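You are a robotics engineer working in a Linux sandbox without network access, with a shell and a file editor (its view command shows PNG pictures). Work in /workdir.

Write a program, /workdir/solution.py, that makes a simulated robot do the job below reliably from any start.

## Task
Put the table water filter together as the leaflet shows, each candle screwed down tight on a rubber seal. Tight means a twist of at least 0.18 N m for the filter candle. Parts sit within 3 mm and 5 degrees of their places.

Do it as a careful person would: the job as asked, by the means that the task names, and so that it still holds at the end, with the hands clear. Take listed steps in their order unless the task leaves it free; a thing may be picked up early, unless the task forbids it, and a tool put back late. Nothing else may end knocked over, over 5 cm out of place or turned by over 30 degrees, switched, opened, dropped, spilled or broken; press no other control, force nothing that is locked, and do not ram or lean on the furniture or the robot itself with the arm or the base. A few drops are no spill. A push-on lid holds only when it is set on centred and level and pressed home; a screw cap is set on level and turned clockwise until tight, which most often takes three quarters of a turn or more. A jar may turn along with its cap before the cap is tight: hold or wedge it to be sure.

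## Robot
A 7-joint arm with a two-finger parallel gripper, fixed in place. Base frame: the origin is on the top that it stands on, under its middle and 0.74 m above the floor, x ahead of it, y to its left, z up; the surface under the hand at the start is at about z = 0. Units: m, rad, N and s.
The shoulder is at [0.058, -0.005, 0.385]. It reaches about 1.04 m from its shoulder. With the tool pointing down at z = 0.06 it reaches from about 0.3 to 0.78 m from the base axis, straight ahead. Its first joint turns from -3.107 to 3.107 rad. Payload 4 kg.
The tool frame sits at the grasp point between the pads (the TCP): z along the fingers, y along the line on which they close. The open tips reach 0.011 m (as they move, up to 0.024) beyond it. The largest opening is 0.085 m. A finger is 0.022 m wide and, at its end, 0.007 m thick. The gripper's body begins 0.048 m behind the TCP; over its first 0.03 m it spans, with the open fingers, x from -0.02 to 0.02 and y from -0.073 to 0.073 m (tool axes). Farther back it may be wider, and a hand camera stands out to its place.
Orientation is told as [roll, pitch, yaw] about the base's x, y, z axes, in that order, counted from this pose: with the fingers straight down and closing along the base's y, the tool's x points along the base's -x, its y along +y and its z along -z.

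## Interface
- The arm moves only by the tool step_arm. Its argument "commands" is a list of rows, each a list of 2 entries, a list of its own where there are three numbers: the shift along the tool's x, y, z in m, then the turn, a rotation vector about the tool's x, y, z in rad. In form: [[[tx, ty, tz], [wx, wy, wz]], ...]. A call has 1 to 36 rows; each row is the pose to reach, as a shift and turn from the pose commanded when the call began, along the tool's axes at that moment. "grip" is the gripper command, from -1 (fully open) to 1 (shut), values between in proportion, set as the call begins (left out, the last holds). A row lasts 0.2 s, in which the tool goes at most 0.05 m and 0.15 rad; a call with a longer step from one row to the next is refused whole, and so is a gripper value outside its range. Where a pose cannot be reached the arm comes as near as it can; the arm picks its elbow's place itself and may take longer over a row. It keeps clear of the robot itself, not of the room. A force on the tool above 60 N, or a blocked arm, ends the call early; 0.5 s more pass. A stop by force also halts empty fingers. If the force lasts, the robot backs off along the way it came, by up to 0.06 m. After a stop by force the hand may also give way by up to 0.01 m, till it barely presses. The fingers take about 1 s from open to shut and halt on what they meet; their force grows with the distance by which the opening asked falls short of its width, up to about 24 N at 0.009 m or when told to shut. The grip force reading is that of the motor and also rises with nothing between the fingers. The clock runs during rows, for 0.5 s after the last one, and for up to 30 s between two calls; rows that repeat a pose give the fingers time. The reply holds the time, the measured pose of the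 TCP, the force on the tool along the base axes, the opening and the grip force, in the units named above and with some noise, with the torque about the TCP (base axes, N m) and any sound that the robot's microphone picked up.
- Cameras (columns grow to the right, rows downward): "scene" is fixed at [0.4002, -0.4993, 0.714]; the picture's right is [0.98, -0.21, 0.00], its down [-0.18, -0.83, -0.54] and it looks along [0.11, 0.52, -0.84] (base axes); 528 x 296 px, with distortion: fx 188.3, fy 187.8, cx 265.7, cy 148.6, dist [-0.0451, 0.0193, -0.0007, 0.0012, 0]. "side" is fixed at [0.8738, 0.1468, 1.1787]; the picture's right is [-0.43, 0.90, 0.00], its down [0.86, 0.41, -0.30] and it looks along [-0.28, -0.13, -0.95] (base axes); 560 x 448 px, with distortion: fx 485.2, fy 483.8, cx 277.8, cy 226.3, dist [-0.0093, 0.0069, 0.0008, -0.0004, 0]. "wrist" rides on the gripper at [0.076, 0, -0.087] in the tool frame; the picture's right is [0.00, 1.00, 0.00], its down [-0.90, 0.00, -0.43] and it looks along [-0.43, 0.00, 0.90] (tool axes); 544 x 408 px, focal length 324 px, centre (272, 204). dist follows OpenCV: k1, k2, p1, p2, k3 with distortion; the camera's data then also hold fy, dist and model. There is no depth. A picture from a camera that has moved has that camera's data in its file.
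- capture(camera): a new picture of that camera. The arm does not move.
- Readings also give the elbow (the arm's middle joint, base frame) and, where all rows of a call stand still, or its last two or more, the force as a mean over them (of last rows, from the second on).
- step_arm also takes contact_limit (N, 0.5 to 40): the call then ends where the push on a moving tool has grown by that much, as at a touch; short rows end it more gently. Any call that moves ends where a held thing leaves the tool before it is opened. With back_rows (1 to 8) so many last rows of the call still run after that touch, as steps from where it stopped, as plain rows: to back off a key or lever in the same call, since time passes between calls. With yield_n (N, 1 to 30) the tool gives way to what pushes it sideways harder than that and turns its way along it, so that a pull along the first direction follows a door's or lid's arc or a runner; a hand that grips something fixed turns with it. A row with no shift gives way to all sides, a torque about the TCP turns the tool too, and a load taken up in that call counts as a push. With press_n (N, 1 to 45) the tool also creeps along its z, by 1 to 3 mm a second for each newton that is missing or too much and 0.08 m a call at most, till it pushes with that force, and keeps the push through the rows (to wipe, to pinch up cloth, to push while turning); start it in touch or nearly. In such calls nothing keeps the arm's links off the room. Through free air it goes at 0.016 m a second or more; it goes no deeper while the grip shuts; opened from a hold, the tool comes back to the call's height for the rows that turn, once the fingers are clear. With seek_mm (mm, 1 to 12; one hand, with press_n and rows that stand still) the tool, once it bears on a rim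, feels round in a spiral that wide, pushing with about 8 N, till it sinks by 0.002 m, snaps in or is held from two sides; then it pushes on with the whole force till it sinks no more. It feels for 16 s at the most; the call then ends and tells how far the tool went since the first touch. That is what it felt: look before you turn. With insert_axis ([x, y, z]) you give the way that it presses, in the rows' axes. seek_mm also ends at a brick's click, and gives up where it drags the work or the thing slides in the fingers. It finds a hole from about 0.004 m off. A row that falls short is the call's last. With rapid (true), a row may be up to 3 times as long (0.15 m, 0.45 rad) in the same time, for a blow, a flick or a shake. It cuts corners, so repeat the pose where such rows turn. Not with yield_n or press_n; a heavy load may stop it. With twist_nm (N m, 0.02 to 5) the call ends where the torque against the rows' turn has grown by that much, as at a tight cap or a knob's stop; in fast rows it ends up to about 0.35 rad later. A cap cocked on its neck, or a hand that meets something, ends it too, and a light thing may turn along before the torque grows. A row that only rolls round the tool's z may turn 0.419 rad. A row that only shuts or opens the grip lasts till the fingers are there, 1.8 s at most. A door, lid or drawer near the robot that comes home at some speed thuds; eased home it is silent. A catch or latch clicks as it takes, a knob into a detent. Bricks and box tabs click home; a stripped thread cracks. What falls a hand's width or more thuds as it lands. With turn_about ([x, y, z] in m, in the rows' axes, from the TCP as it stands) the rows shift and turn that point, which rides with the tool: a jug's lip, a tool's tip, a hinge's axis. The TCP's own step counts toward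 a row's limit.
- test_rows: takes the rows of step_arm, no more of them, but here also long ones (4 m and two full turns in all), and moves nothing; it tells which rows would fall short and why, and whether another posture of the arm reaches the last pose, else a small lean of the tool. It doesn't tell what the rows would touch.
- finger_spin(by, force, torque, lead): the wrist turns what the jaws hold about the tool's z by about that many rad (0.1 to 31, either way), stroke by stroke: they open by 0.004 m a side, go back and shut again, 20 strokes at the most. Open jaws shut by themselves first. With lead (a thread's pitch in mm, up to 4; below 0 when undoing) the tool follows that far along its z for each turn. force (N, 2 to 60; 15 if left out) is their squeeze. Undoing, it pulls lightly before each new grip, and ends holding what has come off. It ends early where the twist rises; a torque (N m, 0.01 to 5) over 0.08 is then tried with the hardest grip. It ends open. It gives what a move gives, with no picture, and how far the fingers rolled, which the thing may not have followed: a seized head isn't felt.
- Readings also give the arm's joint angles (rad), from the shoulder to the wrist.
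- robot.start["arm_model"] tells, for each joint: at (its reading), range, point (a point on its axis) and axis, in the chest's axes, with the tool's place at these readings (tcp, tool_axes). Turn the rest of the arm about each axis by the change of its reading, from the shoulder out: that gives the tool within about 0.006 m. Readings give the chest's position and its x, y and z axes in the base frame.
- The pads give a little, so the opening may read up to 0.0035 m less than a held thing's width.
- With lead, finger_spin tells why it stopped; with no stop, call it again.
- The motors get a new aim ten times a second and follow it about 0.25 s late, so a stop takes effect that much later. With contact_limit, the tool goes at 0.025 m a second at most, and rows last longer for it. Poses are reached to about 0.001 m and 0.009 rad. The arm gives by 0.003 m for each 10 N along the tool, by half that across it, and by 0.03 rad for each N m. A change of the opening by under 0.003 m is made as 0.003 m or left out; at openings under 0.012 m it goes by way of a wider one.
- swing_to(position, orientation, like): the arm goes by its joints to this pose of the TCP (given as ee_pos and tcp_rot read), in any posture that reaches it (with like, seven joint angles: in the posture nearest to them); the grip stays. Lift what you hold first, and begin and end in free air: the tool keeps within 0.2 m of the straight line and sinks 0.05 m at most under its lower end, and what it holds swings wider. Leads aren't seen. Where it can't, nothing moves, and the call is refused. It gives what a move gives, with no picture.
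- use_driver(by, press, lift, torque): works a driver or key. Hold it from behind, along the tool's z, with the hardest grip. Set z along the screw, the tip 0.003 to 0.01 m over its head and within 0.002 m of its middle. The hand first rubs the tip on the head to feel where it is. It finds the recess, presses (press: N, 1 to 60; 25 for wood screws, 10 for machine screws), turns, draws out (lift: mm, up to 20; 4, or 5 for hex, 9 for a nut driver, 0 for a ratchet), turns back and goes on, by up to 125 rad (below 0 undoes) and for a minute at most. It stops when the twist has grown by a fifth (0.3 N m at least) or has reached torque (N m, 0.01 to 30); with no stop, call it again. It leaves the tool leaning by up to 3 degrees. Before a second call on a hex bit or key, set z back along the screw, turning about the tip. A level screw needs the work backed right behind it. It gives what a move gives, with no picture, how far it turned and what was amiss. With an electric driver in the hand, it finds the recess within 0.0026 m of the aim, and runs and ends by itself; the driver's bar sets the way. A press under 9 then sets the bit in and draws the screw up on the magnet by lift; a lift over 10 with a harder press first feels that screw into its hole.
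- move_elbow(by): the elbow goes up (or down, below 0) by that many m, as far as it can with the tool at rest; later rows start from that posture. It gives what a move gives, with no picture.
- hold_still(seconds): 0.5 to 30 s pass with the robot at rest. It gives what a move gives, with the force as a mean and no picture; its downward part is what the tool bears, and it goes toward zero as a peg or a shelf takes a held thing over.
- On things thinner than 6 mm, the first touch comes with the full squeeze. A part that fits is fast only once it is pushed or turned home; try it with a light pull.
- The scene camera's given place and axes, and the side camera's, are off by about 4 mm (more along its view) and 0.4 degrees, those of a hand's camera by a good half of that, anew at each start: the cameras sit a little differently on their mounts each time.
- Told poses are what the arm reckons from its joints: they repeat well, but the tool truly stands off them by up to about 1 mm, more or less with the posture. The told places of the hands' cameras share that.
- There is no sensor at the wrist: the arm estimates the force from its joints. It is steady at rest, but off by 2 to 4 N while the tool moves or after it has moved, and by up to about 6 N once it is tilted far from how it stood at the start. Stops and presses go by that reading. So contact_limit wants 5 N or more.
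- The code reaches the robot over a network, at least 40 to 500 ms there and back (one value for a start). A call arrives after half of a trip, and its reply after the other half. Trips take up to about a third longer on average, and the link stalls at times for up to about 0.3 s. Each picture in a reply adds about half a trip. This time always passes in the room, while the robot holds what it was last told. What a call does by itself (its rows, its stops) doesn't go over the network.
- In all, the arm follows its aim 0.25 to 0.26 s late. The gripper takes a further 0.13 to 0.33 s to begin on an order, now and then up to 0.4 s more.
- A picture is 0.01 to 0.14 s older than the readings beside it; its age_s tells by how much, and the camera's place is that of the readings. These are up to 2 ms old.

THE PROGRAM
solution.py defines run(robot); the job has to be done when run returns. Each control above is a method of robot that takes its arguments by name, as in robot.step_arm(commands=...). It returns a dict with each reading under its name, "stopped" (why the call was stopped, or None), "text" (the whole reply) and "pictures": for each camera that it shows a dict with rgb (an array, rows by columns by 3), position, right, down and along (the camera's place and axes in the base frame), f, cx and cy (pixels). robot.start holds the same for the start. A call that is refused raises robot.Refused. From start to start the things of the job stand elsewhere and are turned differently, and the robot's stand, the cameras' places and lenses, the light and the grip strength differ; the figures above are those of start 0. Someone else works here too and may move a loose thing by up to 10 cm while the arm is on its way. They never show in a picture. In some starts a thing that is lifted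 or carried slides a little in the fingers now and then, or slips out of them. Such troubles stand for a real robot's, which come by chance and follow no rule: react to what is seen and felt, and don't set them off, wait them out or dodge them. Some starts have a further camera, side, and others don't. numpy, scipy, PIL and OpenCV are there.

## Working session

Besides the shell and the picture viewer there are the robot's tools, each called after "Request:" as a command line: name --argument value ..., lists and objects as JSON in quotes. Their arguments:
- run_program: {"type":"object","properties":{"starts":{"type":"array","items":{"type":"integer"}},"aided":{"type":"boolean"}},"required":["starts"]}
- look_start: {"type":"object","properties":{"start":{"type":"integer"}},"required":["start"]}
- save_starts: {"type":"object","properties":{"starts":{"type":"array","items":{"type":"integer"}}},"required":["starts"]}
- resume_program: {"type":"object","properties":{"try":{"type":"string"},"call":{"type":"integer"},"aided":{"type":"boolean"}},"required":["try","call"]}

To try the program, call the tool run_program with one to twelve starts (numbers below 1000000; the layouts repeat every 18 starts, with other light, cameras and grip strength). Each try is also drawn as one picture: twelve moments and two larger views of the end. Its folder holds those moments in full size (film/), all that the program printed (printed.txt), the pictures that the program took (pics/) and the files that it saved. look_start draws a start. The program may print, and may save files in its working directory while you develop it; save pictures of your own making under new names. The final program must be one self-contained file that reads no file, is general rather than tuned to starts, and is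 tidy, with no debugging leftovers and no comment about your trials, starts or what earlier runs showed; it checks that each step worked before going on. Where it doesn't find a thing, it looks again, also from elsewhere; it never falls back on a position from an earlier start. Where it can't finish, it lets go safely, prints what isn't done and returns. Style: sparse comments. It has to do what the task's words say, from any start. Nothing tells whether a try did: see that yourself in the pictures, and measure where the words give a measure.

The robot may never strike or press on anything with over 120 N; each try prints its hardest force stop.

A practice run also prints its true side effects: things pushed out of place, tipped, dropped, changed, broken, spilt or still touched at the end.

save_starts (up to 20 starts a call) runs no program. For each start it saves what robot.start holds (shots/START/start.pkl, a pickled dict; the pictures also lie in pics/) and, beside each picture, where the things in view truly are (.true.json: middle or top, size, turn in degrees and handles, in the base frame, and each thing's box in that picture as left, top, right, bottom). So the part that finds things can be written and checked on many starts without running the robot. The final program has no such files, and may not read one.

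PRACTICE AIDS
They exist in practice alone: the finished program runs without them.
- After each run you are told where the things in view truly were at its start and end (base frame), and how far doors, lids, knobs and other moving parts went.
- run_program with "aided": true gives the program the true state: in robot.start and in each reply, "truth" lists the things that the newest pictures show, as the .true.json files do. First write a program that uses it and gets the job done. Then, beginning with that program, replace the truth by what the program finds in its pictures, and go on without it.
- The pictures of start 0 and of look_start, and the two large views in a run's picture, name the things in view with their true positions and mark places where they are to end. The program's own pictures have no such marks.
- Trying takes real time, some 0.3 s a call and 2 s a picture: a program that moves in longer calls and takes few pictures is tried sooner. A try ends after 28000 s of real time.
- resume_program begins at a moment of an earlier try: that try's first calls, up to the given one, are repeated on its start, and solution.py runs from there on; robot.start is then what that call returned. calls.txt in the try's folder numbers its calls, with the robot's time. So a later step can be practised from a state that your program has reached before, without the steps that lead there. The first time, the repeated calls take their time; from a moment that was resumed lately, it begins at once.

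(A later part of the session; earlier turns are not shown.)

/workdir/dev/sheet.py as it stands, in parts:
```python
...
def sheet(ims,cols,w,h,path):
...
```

View /tmp/a.png

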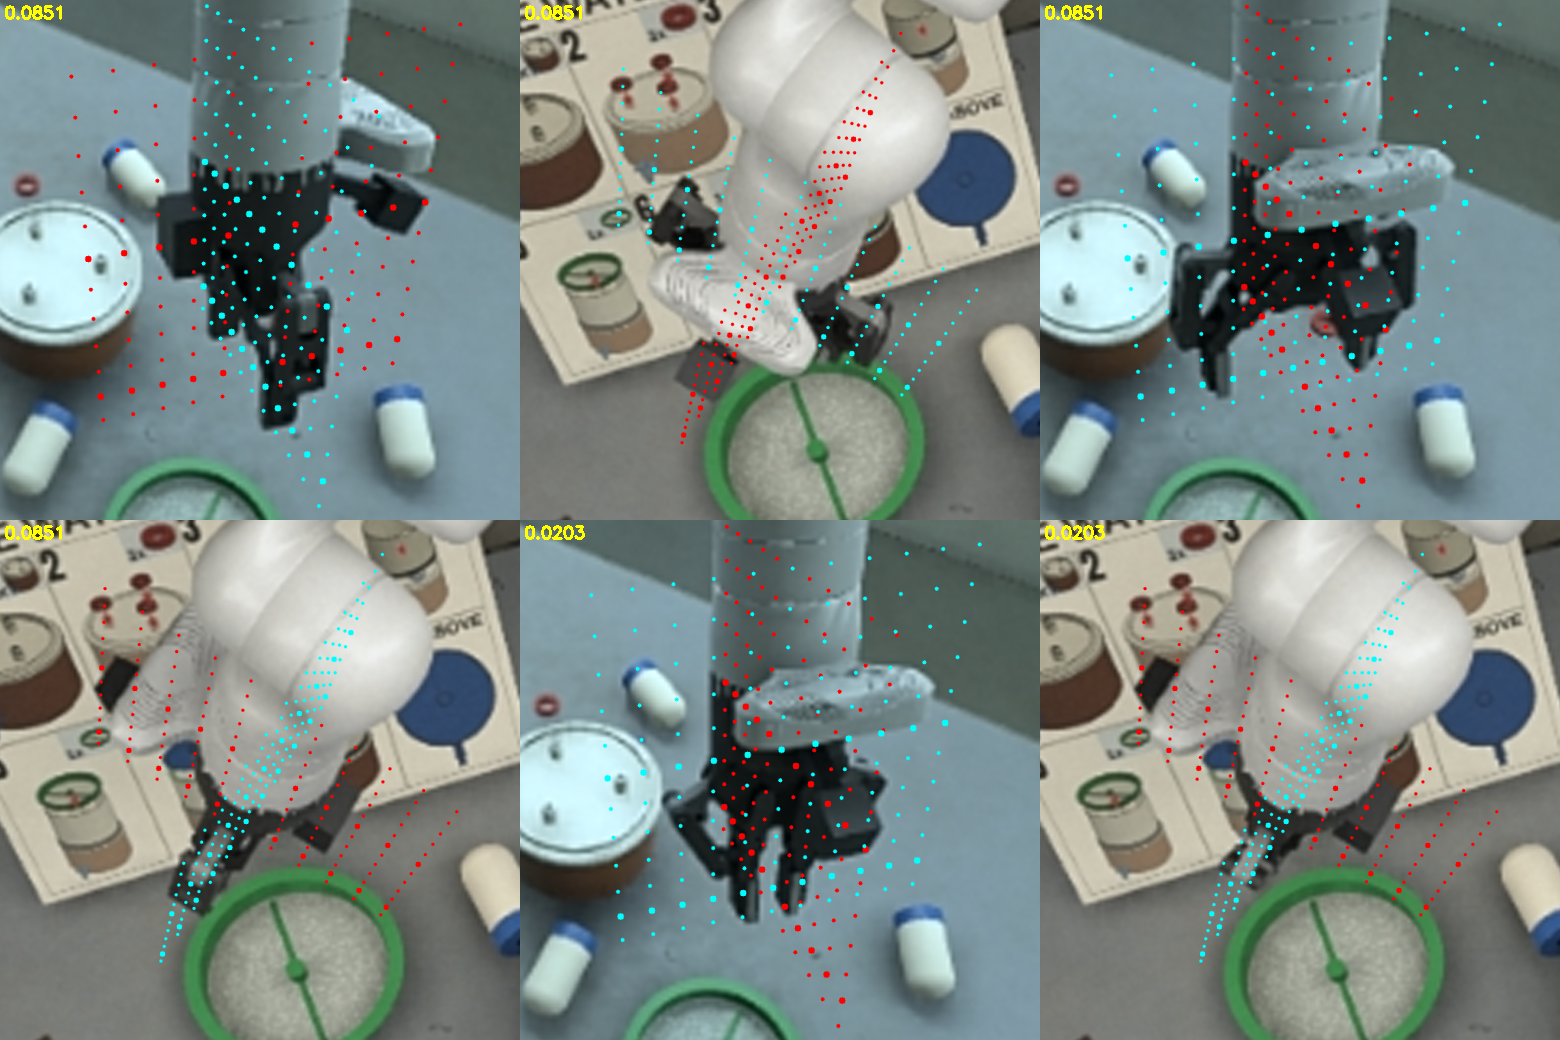

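View /tmp/b.png

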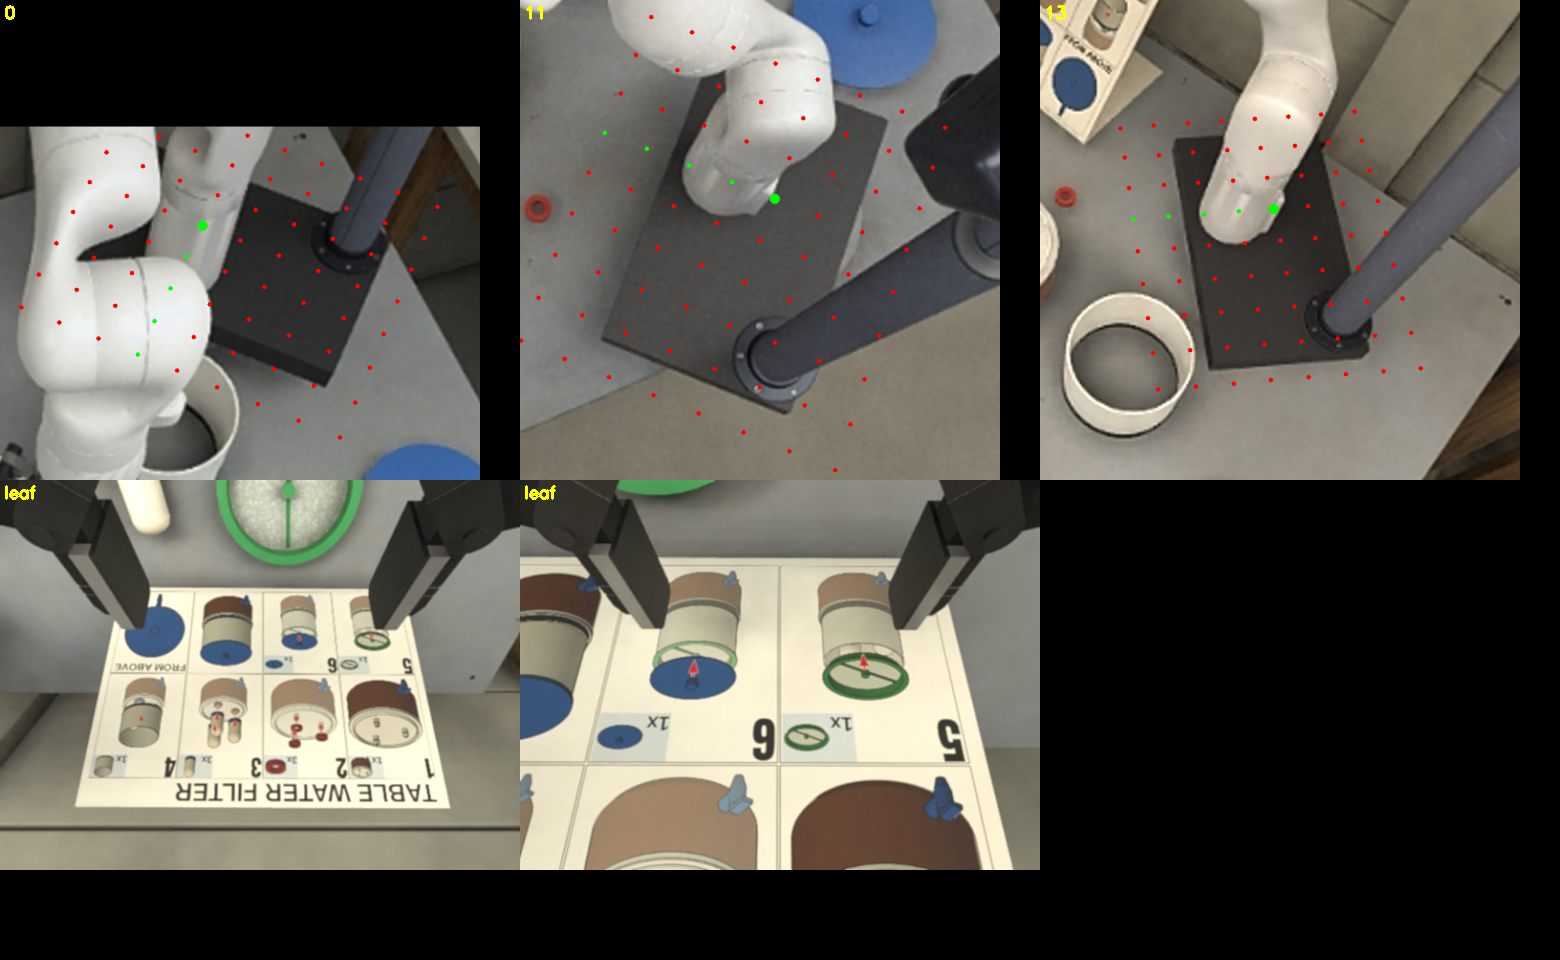

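```bash
cd /workdir; ls; ls dev; ls runs; cat dev/k0.py
```

```text
dev
pics
runs
shots
solution.py
start0
k0.py
meas.py
meas2.py
ov.py
sheet.py
x0.py
x1.py
x2.py
x3.py
x4.py
x5.py
x6.py
x7.py
xh.py
xh2.py
xh3.py
002_start0
003_start0
004_start0
005_start0
006_start0
007_start0
008_start0
009_start0
010_start0
011_start0
012_start0
import numpy as np, pickle, time, os, cv2
from scipy.spatial.transform import Rotation
DOWN = np.diag([-1.0, 1.0, -1.0])
UP = np.array([0.0, 0.0, 1.0])
def turn(v): return Rotation.from_rotvec(v).as_matrix()
def rotvec(R): return Rotation.from_matrix(R).as_rotvec()
def yawed(a): return turn([0,0,a])
def from_rpy(a): return Rotation.from_euler('xyz',a).as_matrix()@DOWN
def to_rpy(R): return Rotation.from_matrix(R@DOWN).as_euler('xyz').tolist()
def wrap(a): return (a+np.pi)%(2*np.pi)-np.pi
class Kin:
    def __init__(self,start):
        m=start['arm_model']; C=np.array(start['chest axes']).T; o=np.array(start['chest position'])
        self.q0=np.array(m['at']); self.range=np.array(m['range'])
        self.point=np.array(m['point'])@C.T+o
        ax=np.array(m['axis'])@C.T; self.axis=ax/np.linalg.norm(ax,axis=1)[:,None]
        self.tcp=C@m['tcp']+o; self.R=Rotation.from_matrix(C@np.array(m['tool_axes']).T).as_matrix()
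        self.K=np.array([np.cross(np.eye(3),a) for a in self.axis]); self.shoulder=np.r_[self.point[0,:2],self.point[1,2]]
    def forward(self,q):
        q=np.atleast_2d(q); n=len(q); R=np.tile(np.eye(3),(n,1,1)); t=np.zeros((n,3)); P=np.empty((n,7,3)); A=np.empty((n,7,3))
        for j in range(7):
            P[:,j]=R@self.point[j]+t; A[:,j]=R@self.axis[j]
            d=(q[:,j]-self.q0[j])[:,None,None]; K=self.K[j]
            R=R@(np.eye(3)+np.sin(d)*K+(1-np.cos(d))*(K@K)); t=P[:,j]-R@self.point[j]
        return R@self.tcp+t,R@self.R,P,A
    def track(self,q,p,R,steps=12,elbow=1.0):
        q=np.array(q,float,ndmin=2); w=np.array([1,1,elbow,1,1,1,1.0])
        for i in range(steps+1):
            p1,R1,P,A=self.forward(q)
            e=np.c_[p-p1,0.3*rotvec(R@R1.transpose(0,2,1))]
            if i==steps: break
            J=np.concatenate([np.cross(A,p1[:,None]-P),0.3*A],2)*w[:,None]
            dq=(J@np.linalg.solve(J.transpose(0,2,1)@J+1e-5*np.eye(6),e[...,None]))[...,0]*w
            q+=dq/np.maximum(1,np.abs(dq).max(1)/0.5)[:,None]
            q[:,3]=np.maximum(q[:,3],0.05)
        return q,np.linalg.norm(e,axis=1)
    def solve(self,p,R,swivel=0.0):
        p=np.array(p,ndmin=2); R=np.array(R,ndmin=3); w=p-0.31*R[:,:,2]-self.shoulder
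        q=np.tile([0,0.7,swivel,1.4,0,1.0,0],(len(p),1)); q[:,0]=np.arctan2(w[:,1],w[:,0])+0.5*swivel
        D=self.forward(q)[1].transpose(0,2,1)@R
        q[:,6]=-np.arctan2(D[:,1,0]-D[:,0,1],D[:,0,0]+D[:,1,1])
        q,err=self.track(q,p,R,16,0.0)
        return wrap(q),err
    def slack(self,q): return np.minimum(q-self.range[:,0],self.range[:,1]-q).min(-1)
CAM=np.array([.076,0,-.087]); ALONG=np.array([-.43,0,.903])
class X:
    def __init__(s,robot): s.r=robot; s.last=robot.start; s.shots=[]; s.k=Kin(robot.start if "arm_model" in robot.start else pickle.load(open("/workdir/shots/0/start.pkl","rb"))); s.truth=robot.start.get('truth')
    def pose(s): return np.array(s.last['ee_pos']),from_rpy(s.last['tcp_rot'])
    def rep(s,tag,p=None,R=None):
        p1,R1=s.pose(); L=s.last
        e='' if p is None else 'err %s %s'%(np.round((p1-p)*1e3,1),np.round(rotvec(R1@R.T),3))
        print(tag,np.round(p1,4),e,(L['stopped'] or '')[:60],'F',L['wrist_force'],'T',L['torque'],'w',L['width'],L['gripper_force'],'t',L['time'],[ (k,v) for k,v in L.items() if 'sound' in k or 'hear' in k] or '')
    def go(s,p,R=None,step=.04,rest=0,tag='go',**k):
        p0,R0=s.pose(); R=R0 if R is None else R; p=np.array(p); d=R0.T@(p-p0); w=rotvec(R0.T@R)
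        n=min(36-rest,int(max(np.linalg.norm(d)/step,np.linalg.norm(w)/.13))+1)
        rows=[[(d*i/n).tolist(),(w*i/n).tolist()] for i in range(1,n+1)]
        s.last=s.r.step_arm(commands=rows+rows[-1:]*rest,**k); s.rep(tag,p,R)
    def grip(s,w,rows=1,tag='grip'):
        s.last=s.r.step_arm(commands=[[[0,0,0],[0,0,0]]]*rows,grip=float(np.clip(1-2*w/.085,-1,1))); s.rep(tag+' %.4f'%w)
    def swing(s,p,R):
        for sw in (0,.3,-.3,.6,-.6):
            q,e=s.k.solve(p,R,sw)
            if e[0]<1e-3 and s.k.slack(q)[0]>.1: break
        else: print('no ik',p); return False
        try: s.last=s.r.swing_to(position=list(map(float,p)),orientation=to_rpy(R),like=q[0].tolist())
        except s.r.Refused as ex: print('refused',ex); return False
        s.rep('swing',p,R); return True
    def snap(s,name,cam='wrist'):
        r=s.r.capture(camera=cam); s.truth=r.get('truth'); s.shots.append((name,dict(r['pictures'][cam]),s.last['ee_pos'],s.last['tcp_rot'],s.last['width'],r.get('truth'))); return r
    def view(s,target,yaw,tilt,dist,name):
        R=yawed(yaw)@turn([0,-tilt,0])@DOWN; c=np.array(target)-R@ALONG*dist
        if s.swing(c-R@CAM,R): return s.snap(name)
    def save(s): pickle.dump(s.shots,open('shots.pkl','wb'))
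```

```bash
cd /workdir; cat /tmp/tr.py; cat dev/ov.py; cat dev/sheet.py; cat dev/xh.py dev/xh2.py dev/xh3.py
```

```text
import json,glob,numpy as np
def truth(i):
    T={}
    for f in sorted(glob.glob(f'/workdir/shots/{i}/pics/*.true.json')):
        for t in json.load(open(f))['things']:
            T[(t['name'],tuple(t.get('centre',t.get('top',[]))))]=t
    return [T[k] for k in sorted(T)]
if __name__=='__main__':
  for i in range(18):
    print('--',i)
    for t in truth(i):
        c=t['centre']; ex={k:v for k,v in t.items() if k not in('name','centre','size','yaw','tilt','foot_top_z','box')}
        print(' ',t['name'].split()[-1],c[:2],'r%.2f'%np.hypot(*c[:2]),t['size'] if (i<3 or t['name'].split()[-1] in('crock','candle')) else '',int(t['yaw']),t['tilt'] or '',ex or '')
import sys,pickle,numpy as np,cv2; sys.path.insert(0,'/workdir/dev')
from k0 import *
from sheet import sheet
def pj(p,X):
    A=np.array([p['right'],p['down'],p['along']]); Y=(np.array(X,float,ndmin=2)-p['position'])@A.T
    K=np.array([[p['f'],0,p['cx']-.5],[0,p.get('fy',p['f']),p['cy']-.5],[0,0,1]])
    return cv2.projectPoints(Y,np.zeros(3),np.zeros(3),K,np.array(p.get('dist',np.zeros(5)),float))[0][:,0],Y[:,2]
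def bp(p,u,z):
    K=np.array([[p['f'],0,p['cx']-.5],[0,p.get('fy',p['f']),p['cy']-.5],[0,0,1]])
    d=np.r_[cv2.undistortPoints(np.array([[u]],float),K,np.array(p.get('dist',np.zeros(5)),float))[0,0],1]@np.array([p['right'],p['down'],p['along']])
    return p['position']+d*(z-p['position'][2])/d[2]
if __name__=='__main__':
    S=pickle.load(open('runs/012_start0/shots.pkl','rb')); ims=[]
    for n,p,pos,rpy,w,_ in S:
        R=from_rpy(rpy); k=6; im=cv2.resize(p['rgb'],None,fx=k,fy=k,interpolation=cv2.INTER_CUBIC)
        for z in np.arange(-.2,.021,.02):
            for ax in (0,1):
                for t in np.arange(-.1,.101,.02):
                    v=np.zeros(3); v[2]=z; v[ax]=t; u=pj(p,pos+R@v)[0][0]
                    cv2.circle(im,tuple(int(a) for a in (u+.5)*k),3 if abs(z+.1)>1e-6 and abs(z)>1e-6 else 5,(255,0,0) if ax==0 else (0,255,255),-1)
        u=((pj(p,pos+R@[0,0,-.08])[0][0]+.5)*k).astype(int); h=int(.15*k*p['f']/pj(p,pos+R@[0,0,-.08])[1][0])
        im=np.pad(im,((h,h),(h,h),(0,0))); ims.append((str(w),im[max(0,u[1]):u[1]+2*h,max(0,u[0]):u[0]+2*h]))
    sheet(ims,3,520,520,'/tmp/a.png')
    ims=[]
    for i in (0,11,13):
        p=pickle.load(open(f'shots/{i}/start.pkl','rb'))['pictures']['side']; k=3; im=cv2.resize(p['rgb'],None,fx=k,fy=k,interpolation=cv2.INTER_CUBIC)
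        for x in np.arange(-.15,.21,.05):
            for y in np.arange(-.15,.26,.05):
                u=pj(p,[x,y,.1])[0][0]; cv2.circle(im,tuple(int(a) for a in (u+.5)*k),3 if abs(x)+abs(y)>1e-6 else 7,(255,0,0) if abs(y)>1e-6 or x<0 else (0,255,0),-1)
        u=((pj(p,[0,.05,.1])[0][0]+.5)*k).astype(int); h=330; im=np.pad(im,((h,h),(h,h),(0,0))); ims.append((str(i),im[u[1]:u[1]+2*h,u[0]:u[0]+2*h]))
    S=pickle.load(open('runs/011_start0/shots.pkl','rb'))
    ims+=[('leaf',s[1]['rgb'][::-1,::-1]) for s in S[-2:]]
    sheet(ims,3,520,480,'/tmp/b.png')
import numpy as np,cv2
def sheet(ims,cols,w,h,path):
    rows=(len(ims)+cols-1)//cols
    S=np.zeros((rows*h,cols*w,3),np.uint8)
    for i,(t,im) in enumerate(ims):
        s=min(w/im.shape[1],h/im.shape[0]); im=cv2.resize(im,None,fx=s,fy=s,interpolation=cv2.INTER_CUBIC if s>1 else cv2.INTER_AREA)[:h,:w]
        im=im.copy();cv2.putText(im,t,(4,18),0,.55,(255,255,0),2)
        S[i//cols*h:i//cols*h+im.shape[0],i%cols*w:i%cols*w+im.shape[1]]=im
    cv2.imwrite(path,S[...,::-1])
STUDS=np.array([[ 0.4335,-0.0896],[0.511,-0.0688],[0.4542,-0.012]])
def tr(x,name,near=None):
    L=[t for t in (x.last.get('truth') or []) if name in t['name']]
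    if near is not None and L: L=[min(L,key=lambda t:np.linalg.norm(np.array(t['centre'][:2])-near[:2]))]
    for t in L: print('      TRUE',name,t['centre'],t['size'],t['yaw'],t['tilt'],t['foot_top_z'])
def txt(x): print('   >>',' | '.join(l for l in x.last['text'].split('\n') if l.split(':')[0] not in ('time','ee_pos','tcp_rot','wrist_force','torque','width','gripper_force','joint angles','elbow','chest position','chest axes')))
def press(x,k):
    st=STUDS[k]; R=yawed(np.radians([225,165,105][k]))@DOWN
    x.swing([*st,.2],R); x.go([*st,.155],R,rest=1,grip=1-2*.018/.085)
    if k==0:
        for z in np.arange(.148,.125,-.003): x.go([*st,z],R,rest=2); tr(x,'seal',st)
    elif k==1:
        x.go([*st,.12],R,contact_limit=30,step=.004); txt(x); tr(x,'seal',st)
    else:
        x.go([*st,.144],R); x.last=x.r.step_arm(commands=[[[0,0,0],[0,0,0]]]*12,press_n=30); x.rep('press'); txt(x); tr(x,'seal',st)
    x.snap('pressed'); x.go([*st,.2],R); x.snap('pressed'); tr(x,'seal',st)
def flip(x,c,yaw,spot,az):
    u=np.array([np.cos(np.radians(yaw+90)),np.sin(np.radians(yaw+90)),0]); a=np.radians(45)
    def frame(u,n):
        z=np.sin(a)*u-np.cos(a)*n; xx=np.cos(a)*u+np.sin(a)*n; return np.array([xx,np.cross(z,xx),z]).T
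    R=frame(u,UP); p=np.r_[c,.0265]
    x.swing(p+.2*UP,R); x.go(p+.07*UP,R,grip=1-2*.066/.085); x.snap('pre'); x.go(p,R,rest=1); x.snap('at'); x.grip(0); tr(x,'candle',p); x.go(p+.2*UP,R); x.snap('up'); tr(x,'candle',p)
    n=-np.array([np.cos(az),np.sin(az),0]); R=frame(-UP,n); p=np.r_[spot,.0445]+.0035*n
    x.swing(p+.2*UP,R); tr(x,'candle',p); x.go(p+.01*UP,R,rest=1); x.snap('low'); x.go(p-.004*UP,R,contact_limit=6,step=.003); tr(x,'candle',p); x.grip(.07); tr(x,'candle',p)
    x.go(p-.08*R[:,2]+.04*UP,R); x.snap('stood'); tr(x,'candle',p); x.go(p-.08*R[:,2]+.2*UP,R)
def roll(x,a,n,rest=0,dz=0,**k):
    rows=[[[0,0,dz*i/n],[0,0,a*i/n]] for i in range(1,n+1)]; t=time.time()
    x.last=x.r.step_arm(commands=rows+rows[-1:]*rest,**k); L=x.last
    T={t['name'].split()[-1]:t for t in L['truth'] if np.hypot(*(np.array(t['centre'][:2])-(STUDS[0])))<.02}
    print('roll %.2f q7 %.3f'%(a,L['joint angles'][6]),'Fz',L['wrist_force'][2],'Tz',L['torque'][2],L['width'],(L['stopped'] or '')[:50],[(k,v['yaw']) for k,v in T.items()],'t',L['time'],'rt %.1f'%(time.time()-t),[v for k,v in L.items() if 'sound' in k or 'heard' in k])
```

```bash
cd /workdir; python3 /tmp/tr.py; ls shots/0/pics start0/pics; python3 - <<'E'
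import pickle
s=pickle.load(open('/workdir/shots/0/start.pkl','rb'))
print(s['text'])
print(s['arm_model'])
for i in range(18):
    s=pickle.load(open(f'/workdir/shots/{i}/start.pkl','rb'))
    print(i,s['ee_pos'],s['tcp_rot'],s['joint angles'],list(s['pictures']),s['chest position'],s['pictures']['wrist']['f'],s['pictures']['wrist']['rgb'].shape)
E
```

```text
-- 0
  candle [0.413, -0.22] r0.47 [0.048, 0.046, 0.089] -37 90 
  candle [0.6, 0.114] r0.61 [0.048, 0.046, 0.089] 17 90 
  candle [0.78, -0.281] r0.83 [0.048, 0.046, 0.089] -15 90 
  crock [0.482, -0.041] r0.48 [0.178, 0.221, 0.12] 135  
  drum [0.259, 0.059] r0.27 [0.17, 0.17, 0.122] -47  
  lid [0.181, 0.394] r0.43 [0.174, 0.174, 0.034] -31  
  seal [0.422, 0.269] r0.50 [0.032, 0.032, 0.008] -129  
  seal [0.465, 0.146] r0.49 [0.032, 0.032, 0.008] -98  
  seal [0.715, -0.12] r0.72 [0.032, 0.032, 0.008] -175  
  strainer [0.539, -0.342] r0.64 [0.174, 0.174, 0.021] 48  
-- 1
  candle [0.169, -0.22] r0.28 [0.048, 0.046, 0.089] -60 90 
  candle [0.308, -0.189] r0.36 [0.048, 0.046, 0.089] 170 90 
  candle [0.464, 0.067] r0.47 [0.048, 0.046, 0.089] 163 90 
  crock [0.53, -0.111] r0.54 [0.178, 0.221, 0.12] 0  
  drum [0.737, -0.044] r0.74 [0.17, 0.17, 0.122] -85  
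  lid [0.947, -0.265] r0.98 [0.174, 0.174, 0.034] 14  
  seal [0.58, -0.267] r0.64 [0.032, 0.032, 0.008] -107  
  seal [0.655, -0.279] r0.71 [0.032, 0.032, 0.008] 120  
  seal [0.898, -0.021] r0.90 [0.032, 0.032, 0.008] -24  
  strainer [0.317, -0.036] r0.32 [0.174, 0.174, 0.021] 1  
-- 2
  candle [0.614, -0.089] r0.62 [0.048, 0.046, 0.089] -1 90 
  candle [0.716, -0.031] r0.72 [0.048, 0.046, 0.089] -58 90 
  candle [0.763, -0.192] r0.79 [0.048, 0.046, 0.089] -19 90 
  crock [0.411, 0.03] r0.41 [0.178, 0.221, 0.12] 135  
  drum [0.221, 0.161] r0.27 [0.17, 0.17, 0.122] 54  
  lid [0.078, 0.373] r0.38 [0.174, 0.174, 0.034] 144  
  seal [0.378, 0.222] r0.44 [0.032, 0.032, 0.008] -177  
  seal [0.439, 0.339] r0.55 [0.032, 0.032, 0.008] 119  
  seal [0.506, 0.168] r0.53 [0.032, 0.032, 0.008] 90  
  strainer [0.519, -0.247] r0.57 [0.174, 0.174, 0.021] -111  
-- 3
  candle [0.631, -0.149] r0.65 [0.048, 0.046, 0.089] 147 90 
  candle [0.695, -0.387] r0.80 [0.048, 0.046, 0.089] -57 90 
  candle [0.708, -0.237] r0.75 [0.048, 0.046, 0.089] -29 90 
  drum [0.3, 0.095] r0.31  138  
  lid [0.15, 0.246] r0.29  -32  
  seal [0.317, -0.102] r0.33  -10  
  seal [0.408, 0.27] r0.49  31  
  seal [0.535, 0.19] r0.57  -75  
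  strainer [0.53, -0.293] r0.61  -140  
-- 4
  candle [0.471, 0.1] r0.48 [0.048, 0.046, 0.089] 40 90 
  candle [0.661, 0.103] r0.67 [0.048, 0.046, 0.089] -170 90 
  candle [0.808, -0.098] r0.81 [0.048, 0.046, 0.089] -136 90 
  drum [0.303, 0.006] r0.30  50  
  lid [0.279, 0.335] r0.44  -113  
  seal [0.348, -0.136] r0.37  -57  
  seal [0.348, 0.153] r0.38  99  
  seal [0.58, 0.239] r0.63  35  
  strainer [0.782, -0.337] r0.85  -30  
-- 5
  candle [0.711, -0.241] r0.75 [0.048, 0.046, 0.089] -41 90 
  candle [0.77, -0.138] r0.78 [0.048, 0.046, 0.089] -114 90 
  candle [0.811, -0.32] r0.87 [0.048, 0.046, 0.089] 110 90 
  crock [0.553, -0.112] r0.56 [0.178, 0.221, 0.12] 135  
  drum [0.311, -0.037] r0.31  149  
  leaflet [0.454, -0.535] r0.70  139  
  lid [0.237, 0.236] r0.33  154  
  seal [0.377, 0.129] r0.40  161  
  seal [0.465, 0.151] r0.49  -166  
  seal [0.567, 0.242] r0.62  -144  
  strainer [0.667, -0.426] r0.79  127  
-- 6
  candle [0.432, -0.209] r0.48 [0.048, 0.046, 0.089] -52 90 
  candle [0.769, 0.109] r0.78 [0.048, 0.046, 0.089] 106 90 
  candle [0.911, -0.161] r0.93 [0.048, 0.046, 0.089] -137 90 
  crock [0.553, -0.041] r0.55 [0.178, 0.221, 0.12] 135  
  drum [0.277, 0.022] r0.28  120  
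  leaflet [0.445, -0.462] r0.64  138  
  lid [0.303, 0.41] r0.51  169  
  seal [0.385, -0.135] r0.41  61  
  seal [0.416, 0.281] r0.50  -77  
  seal [0.586, 0.161] r0.61  132  
  strainer [0.708, -0.279] r0.76  -179  
-- 7
  candle [0.663, -0.124] r0.67 [0.048, 0.046, 0.089] 20 90 
  candle [0.773, -0.228] r0.81 [0.048, 0.046, 0.089] -20 90 
  candle [0.785, -0.077] r0.79 [0.048, 0.046, 0.089] 41 90 
  crock [0.482, -0.041] r0.48 [0.178, 0.221, 0.12] 135  
  drum [0.303, 0.115] r0.32  131  
  lid [0.173, 0.32] r0.36  125  
  seal [0.426, 0.254] r0.50  -16  
  seal [0.551, 0.101] r0.56  -12  
  seal [0.611, 0.14] r0.63  -54  
  strainer [0.589, -0.295] r0.66  124  
-- 8
  candle [0.669, -0.159] r0.69 [0.048, 0.046, 0.089] -98 90 
  candle [0.767, -0.05] r0.77 [0.048, 0.046, 0.089] 41 90 
  candle [0.808, -0.239] r0.84 [0.048, 0.046, 0.089] 114 90 
  crock [0.482, -0.041] r0.48 [0.178, 0.221, 0.12] 135  
  drum [0.274, 0.093] r0.29  -140  
  lid [0.227, 0.377] r0.44  6  
  seal [0.335, -0.11] r0.35  153  
  seal [0.345, 0.246] r0.42  -31  
  seal [0.475, 0.324] r0.57  0  
  strainer [0.594, -0.303] r0.67  -140  
-- 9
  candle [0.586, -0.106] r0.60 [0.048, 0.046, 0.089] -136 90 
  candle [0.647, 0.064] r0.65 [0.048, 0.046, 0.089] -148 90 
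  candle [0.726, -0.151] r0.74 [0.048, 0.046, 0.089] 46 90 
  crock [0.411, 0.029] r0.41 [0.178, 0.221, 0.12] 135  
  drum [0.239, 0.159] r0.29  130  
  lid [-0.022, 0.319] r0.32  -158  
  seal [0.104, 0.233] r0.26  -119  
  seal [0.182, 0.298] r0.35  -138  
  seal [0.349, 0.272] r0.44  -113  
  strainer [0.506, -0.261] r0.57  167  
-- 10
  candle [0.657, -0.315] r0.73 [0.048, 0.046, 0.089] 14 90 
  candle [0.694, -0.191] r0.72 [0.048, 0.046, 0.089] -44 90 
  candle [0.818, -0.329] r0.88 [0.048, 0.046, 0.089] -79 90 
  crock [0.482, -0.183] r0.52 [0.178, 0.221, 0.12] 135  
  drum [0.245, -0.111] r0.27  155  
  leaflet [0.304, -0.556] r0.63  133  
  lid [0.204, 0.214] r0.30  -130  
  seal [0.395, 0.02] r0.40  121  
  seal [0.496, 0.114] r0.51  -150  
  seal [0.551, -0.035] r0.55  11  
  strainer [0.543, -0.458] r0.71  30  
-- 11
  candle [0.34, 0.202] r0.40 [0.048, 0.046, 0.089] 86 90 
  candle [0.453, 0.171] r0.48 [0.048, 0.046, 0.089] -12 90 
  candle [0.496, 0.304] r0.58 [0.048, 0.046, 0.089] -30 90 
  crock [0.395, -0.013] r0.40 [0.178, 0.221, 0.12] -135  
  drum [0.318, -0.268] r0.42  -129  
  leaflet [0.771, -0.179] r0.79  -139  
  lid [-0.041, -0.277] r0.28  121  
  seal [0.117, -0.368] r0.39  156  
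  seal [0.241, 0.09] r0.26  -166  
  seal [0.275, 0.151] r0.31  136  
  strainer [0.685, 0.111] r0.69  -107  
-- 12
  candle [0.711, -0.137] r0.72 [0.048, 0.046, 0.089] -136 90 
  candle [0.791, -0.352] r0.87 [0.048, 0.046, 0.089] -36 90 
  candle [0.793, -0.014] r0.79 [0.048, 0.046, 0.089] 84 90 
  crock [0.553, -0.041] r0.55 [0.178, 0.221, 0.12] 135  
  drum [0.377, 0.106] r0.39  125  
  lid [0.151, 0.27] r0.31  -127  
  seal [0.256, 0.176] r0.31  -130  
  seal [0.32, -0.098] r0.33  -167  
  seal [0.638, 0.111] r0.65  -93  
  strainer [0.618, -0.259] r0.67  136  
-- 13
  candle [0.561, 0.137] r0.58 [0.048, 0.046, 0.089] 109 90 
  candle [0.672, 0.073] r0.68 [0.048, 0.046, 0.089] -48 90 
  candle [0.747, -0.1] r0.75 [0.048, 0.046, 0.089] -100 90 
  crock [0.411, 0.03] r0.41 [0.178, 0.221, 0.12] 135  
  drum [0.232, 0.198] r0.31  98  
  leaflet [0.309, -0.412] r0.52  131  
  lid [0.129, 0.446] r0.46  24  
  seal [0.281, -0.099] r0.30  124  
  seal [0.46, 0.238] r0.52  -138  
  seal [0.47, 0.392] r0.61  -38  
  strainer [0.526, -0.238] r0.58  -26  
-- 14
  candle [0.687, -0.263] r0.74 [0.048, 0.046, 0.089] 134  
  candle [0.849, -0.22] r0.88 [0.048, 0.046, 0.089] -21 90 
  candle [0.86, -0.395] r0.95 [0.048, 0.046, 0.089] -110 90 
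  drum [0.26, -0.127] r0.29  21  
  lid [0.294, 0.232] r0.37  -94  
  seal [0.419, -0.058] r0.42  -152  
  seal [0.441, 0.073] r0.45  -154  
  seal [0.753, -0.093] r0.76  68  
  strainer [0.623, -0.43] r0.76  146  
-- 15
  candle [0.702, 0.008] r0.70 [0.048, 0.046, 0.089] -139 90 
  candle [0.743, -0.22] r0.77 [0.048, 0.046, 0.089] 116 90 
  candle [0.863, -0.205] r0.89 [0.048, 0.046, 0.089] 49 90 
  crock [0.482, -0.041] r0.48 [0.178, 0.221, 0.12] 135  
  drum [0.267, 0.036] r0.27  127  
  lid [0.227, 0.345] r0.41  156  
  seal [0.336, 0.219] r0.40  -159  
  seal [0.42, 0.099] r0.43  94  
  seal [0.458, 0.161] r0.49  151  
  strainer [0.564, -0.308] r0.64  162  
-- 16
  candle [0.3, 0.254] r0.39 [0.048, 0.046, 0.089] -170 90 
  candle [0.615, 0.47] r0.77 [0.048, 0.046, 0.089] -132 90 
  candle [0.633, 0.206] r0.67 [0.048, 0.046, 0.089] 81 90 
  crock [0.47, 0.211] r0.52 [0.178, 0.221, 0.12] 180  
  drum [0.245, 0.096] r0.26  178  
  lid [0.076, 0.384] r0.39  25  
  seal [0.233, 0.358] r0.43  68  
  seal [0.516, 0.364] r0.63  131  
  seal [0.644, 0.383] r0.75  -159  
  strainer [0.857, 0.18] r0.88  136  
-- 17
  candle [0.34, 0.485] r0.59 [0.048, 0.046, 0.089] 73 90 
  candle [0.664, 0.325] r0.74 [0.048, 0.046, 0.089] 52 90 
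  candle [0.863, 0.354] r0.93 [0.048, 0.046, 0.089] 56 90 
  crock [0.47, 0.311] r0.56 [0.178, 0.221, 0.12] 180  
  drum [0.242, 0.232] r0.34  179  
  lid [-0.034, 0.337] r0.34  -130  
  seal [0.217, 0.384] r0.44  -143  
  seal [0.329, 0.36] r0.49  -79  
  seal [0.575, 0.492] r0.76  -91  
  strainer [0.682, 0.134] r0.70  -85  
shots/0/pics:
000_scene.json
000_scene.png
000_scene.true.json
000_side.json
000_side.png
000_side.true.json
000_wrist.json
000_wrist.png
000_wrist.true.json

start0/pics:
000_scene.json
000_scene.png
000_side.json
000_side.png
000_wrist.json
000_wrist.png
time: 0.0
ee_pos: [0.5401, 0.0569, 0.3585]
tcp_rot: [0.0, 0.0, 0.002]
wrist_force: [0.0, 0.0, 0.0]
torque: [0.0, 0.0, 0.0]
width: 0.0851
gripper_force: 0.1
joint angles: [-0.417, 0.625, -0.944, 1.401, 0.506, 1.367, 2.608]
elbow: [0.278, -0.106, 0.7289]
chest position: [-0.0002, 0.0001, 0.3848]
chest axes: [[1.0, 0.0004, 0.0], [-0.0004, 1.0, 0.0], [0.0, 0.0, 1.0]]
{'at': [-0.41801, 0.6257, -0.94422, 1.40237, 0.5058, 1.36712, 2.60682], 'range': [[-3.05433, 3.05433], [-2.19911, 2.19911], [-3.05433, 3.05433], [0.03491, 2.53073], [-3.05433, 3.05433], [-2.04204, 2.04204], [-3.05433, 3.05433]], 'point': [[0.06, 0.0, -0.1283], [0.0578, -0.0049, 0.0], [0.1678, -0.0608, 0.1706], [0.2781, -0.1057, 0.3441], [0.4514, 0.0036, 0.3049], [0.5405, 0.0567, 0.2834], [0.5403, 0.0568, 0.116]], 'axis': [[0.0, 0.0, 1.0], [0.4059, 0.9139, 0.0], [-0.5352, 0.2377, -0.8106], [-0.362, 0.8024, 0.4744], [-0.8422, -0.4997, 0.2027], [-0.5103, 0.86, 0.0], [0.0004, 0.0003, 1.0]], 'slides': [False, False, False, False, False, False, False], 'tcp': [0.5403, 0.0568, -0.0261], 'tool_axes': [[-1.0, -0.0007, 0.0004], [-0.0007, 1.0, -0.0003], [-0.0004, -0.0003, -1.0]]}
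0 [0.5401, 0.0569, 0.3585] [0.0, 0.0, 0.002] [-0.417, 0.625, -0.944, 1.401, 0.506, 1.367, 2.608] ['scene', 'wrist', 'side'] [-0.0002, 0.0001, 0.3848] 323.9 (408, 544, 3)
1 [0.4051, -0.3622, 0.3408] [0.0, 0.0, 0.0] [-0.77, 0.503, 0.07, 1.401, -0.035, 1.237, -2.3] ['scene', 'wrist', 'side'] [0.0, 0.0, 0.3849] 323.9 (408, 544, 3)
2 [0.4198, 0.1922, 0.3538] [0.0, -0.001, 0.002] [-0.014, 0.367, -0.688, 1.676, 0.248, 1.187, 2.409] ['scene', 'wrist', 'side'] [0.0, -0.0, 0.3847] 323.9 (408, 544, 3)
3 [0.4209, 0.2884, 0.3912] [0.0, 0.0, 0.001] [0.482, 0.4, -0.284, 1.421, 0.112, 1.337, 2.372] ['scene', 'wrist', 'side'] [-0.0001, 0.0, 0.3849] 323.9 (408, 544, 3)
4 [0.424, 0.2343, 0.3917] [0.0, -0.002, 0.002] [0.255, 0.349, -0.443, 1.517, 0.154, 1.309, 2.428] ['scene', 'wrist', 'side'] [-0.0001, 0.0002, 0.3849] 323.9 (408, 544, 3)
5 [0.3224, -0.3282, 0.3649] [0.0, 0.0, 0.0] [-0.853, 0.304, 0.063, 1.632, -0.021, 1.206, -2.222] ['scene', 'wrist', 'side'] [0.0, -0.0, 0.3849] 323.9 (408, 544, 3)
6 [0.3075, -0.3289, 0.3036] [0.0, 0.0, 0.0] [-0.894, 0.351, 0.049, 1.778, -0.019, 1.012, -2.192] ['scene', 'wrist', 'side'] [0.0001, 0.0001, 0.385] 323.9 (408, 544, 3)
7 [0.542, -0.0354, 0.3279] [0.0, 0.002, 0.0] [0.414, 0.557, 0.794, 1.51, -0.41, 1.248, -2.705] ['scene', 'wrist', 'side'] [-0.0, -0.0001, 0.3848] 323.9 (408, 544, 3)
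8 [0.5203, 0.157, 0.3341] [0.0, 0.0, 0.0] [-0.143, 0.607, -0.799, 1.445, 0.442, 1.274, 2.445] ['scene', 'wrist', 'side'] [-0.0002, -0.0001, 0.3848] 323.9 (408, 544, 3)
9 [0.3556, 0.3701, 0.307] [-0.002, 0.0, 0.0] [0.812, 0.485, -0.124, 1.557, 0.065, 1.107, 2.189] ['scene', 'wrist', 'side'] [-0.0002, 0.0, 0.3849] 323.9 (408, 544, 3)
10 [0.3028, -0.3493, 0.3747] [0.0, 0.0, 0.0] [-0.899, 0.307, 0.093, 1.593, -0.03, 1.241, -2.145] ['scene', 'wrist', 'side'] [0.0001, -0.0001, 0.3849] 323.9 (408, 544, 3)
11 [0.5405, -0.0605, 0.3488] [0.0, 0.0, 0.0] [0.401, 0.557, 0.873, 1.468, -0.431, 1.318, -2.635] ['scene', 'wrist', 'side'] [-0.0001, 0.0, 0.3849] 323.9 (408, 544, 3)
12 [0.4512, 0.0911, 0.391] [0.0, -0.002, 0.0] [-0.613, 0.583, -1.374, 1.602, 0.578, 1.435, 2.332] ['scene', 'wrist', 'side'] [0.0001, -0.0001, 0.3849] 323.9 (408, 544, 3)
13 [0.3634, -0.2654, 0.2917] [0.0, 0.0, 0.002] [-0.583, 0.349, 0.185, 1.831, -0.077, 0.967, -2.34] ['scene', 'wrist', 'side'] [0.0, 0.0001, 0.3849] 323.9 (408, 544, 3)
14 [0.4462, 0.2004, 0.3847] [0.0, 0.0, 0.0] [0.003, 0.407, -0.693, 1.517, 0.264, 1.314, 2.417] ['scene', 'wrist', 'side'] [0.0, -0.0, 0.3849] 323.9 (408, 544, 3)
15 [0.5434, 0.0005, 0.3508] [0.0, -0.001, 0.0] [-0.531, 0.625, -0.925, 1.422, 0.501, 1.339, 2.726] ['scene', 'wrist', 'side'] [-0.0001, 0.0002, 0.3847] 323.9 (408, 544, 3)
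16 [0.3166, 0.3651, 0.3717] [0.0, 0.0, 0.0] [0.88, 0.363, -0.106, 1.525, 0.04, 1.255, 2.149] ['scene', 'wrist', 'side'] [-0.0001, -0.0, 0.3847] 323.9 (408, 544, 3)
17 [0.4876, 0.2393, 0.3798] [0.0, 0.0, 0.0] [0.232, 0.497, -0.454, 1.34, 0.215, 1.353, 2.457] ['scene', 'wrist', 'side'] [-0.0, -0.0001, 0.3848] 323.9 (408, 544, 3)
```

View /workdir/start0/pics/000_side.png

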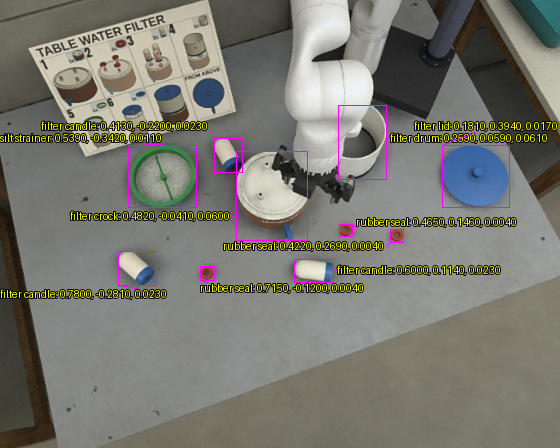

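```bash
cd /workdir; python3 - <<'E'
import pickle,sys
sys.path.insert(0,'dev')
from sheet import sheet
S=[pickle.load(open(f'/workdir/shots/{i}/start.pkl','rb')) for i in range(18)]
sheet([(str(i),s['pictures']['side']['rgb']) for i,s in enumerate(S)],6,330,264,'/tmp/a.png')
sheet([(str(i),s['pictures']['wrist']['rgb']) for i,s in enumerate(S)],6,330,248,'/tmp/b.png')
E
```

```text
(no output)
```

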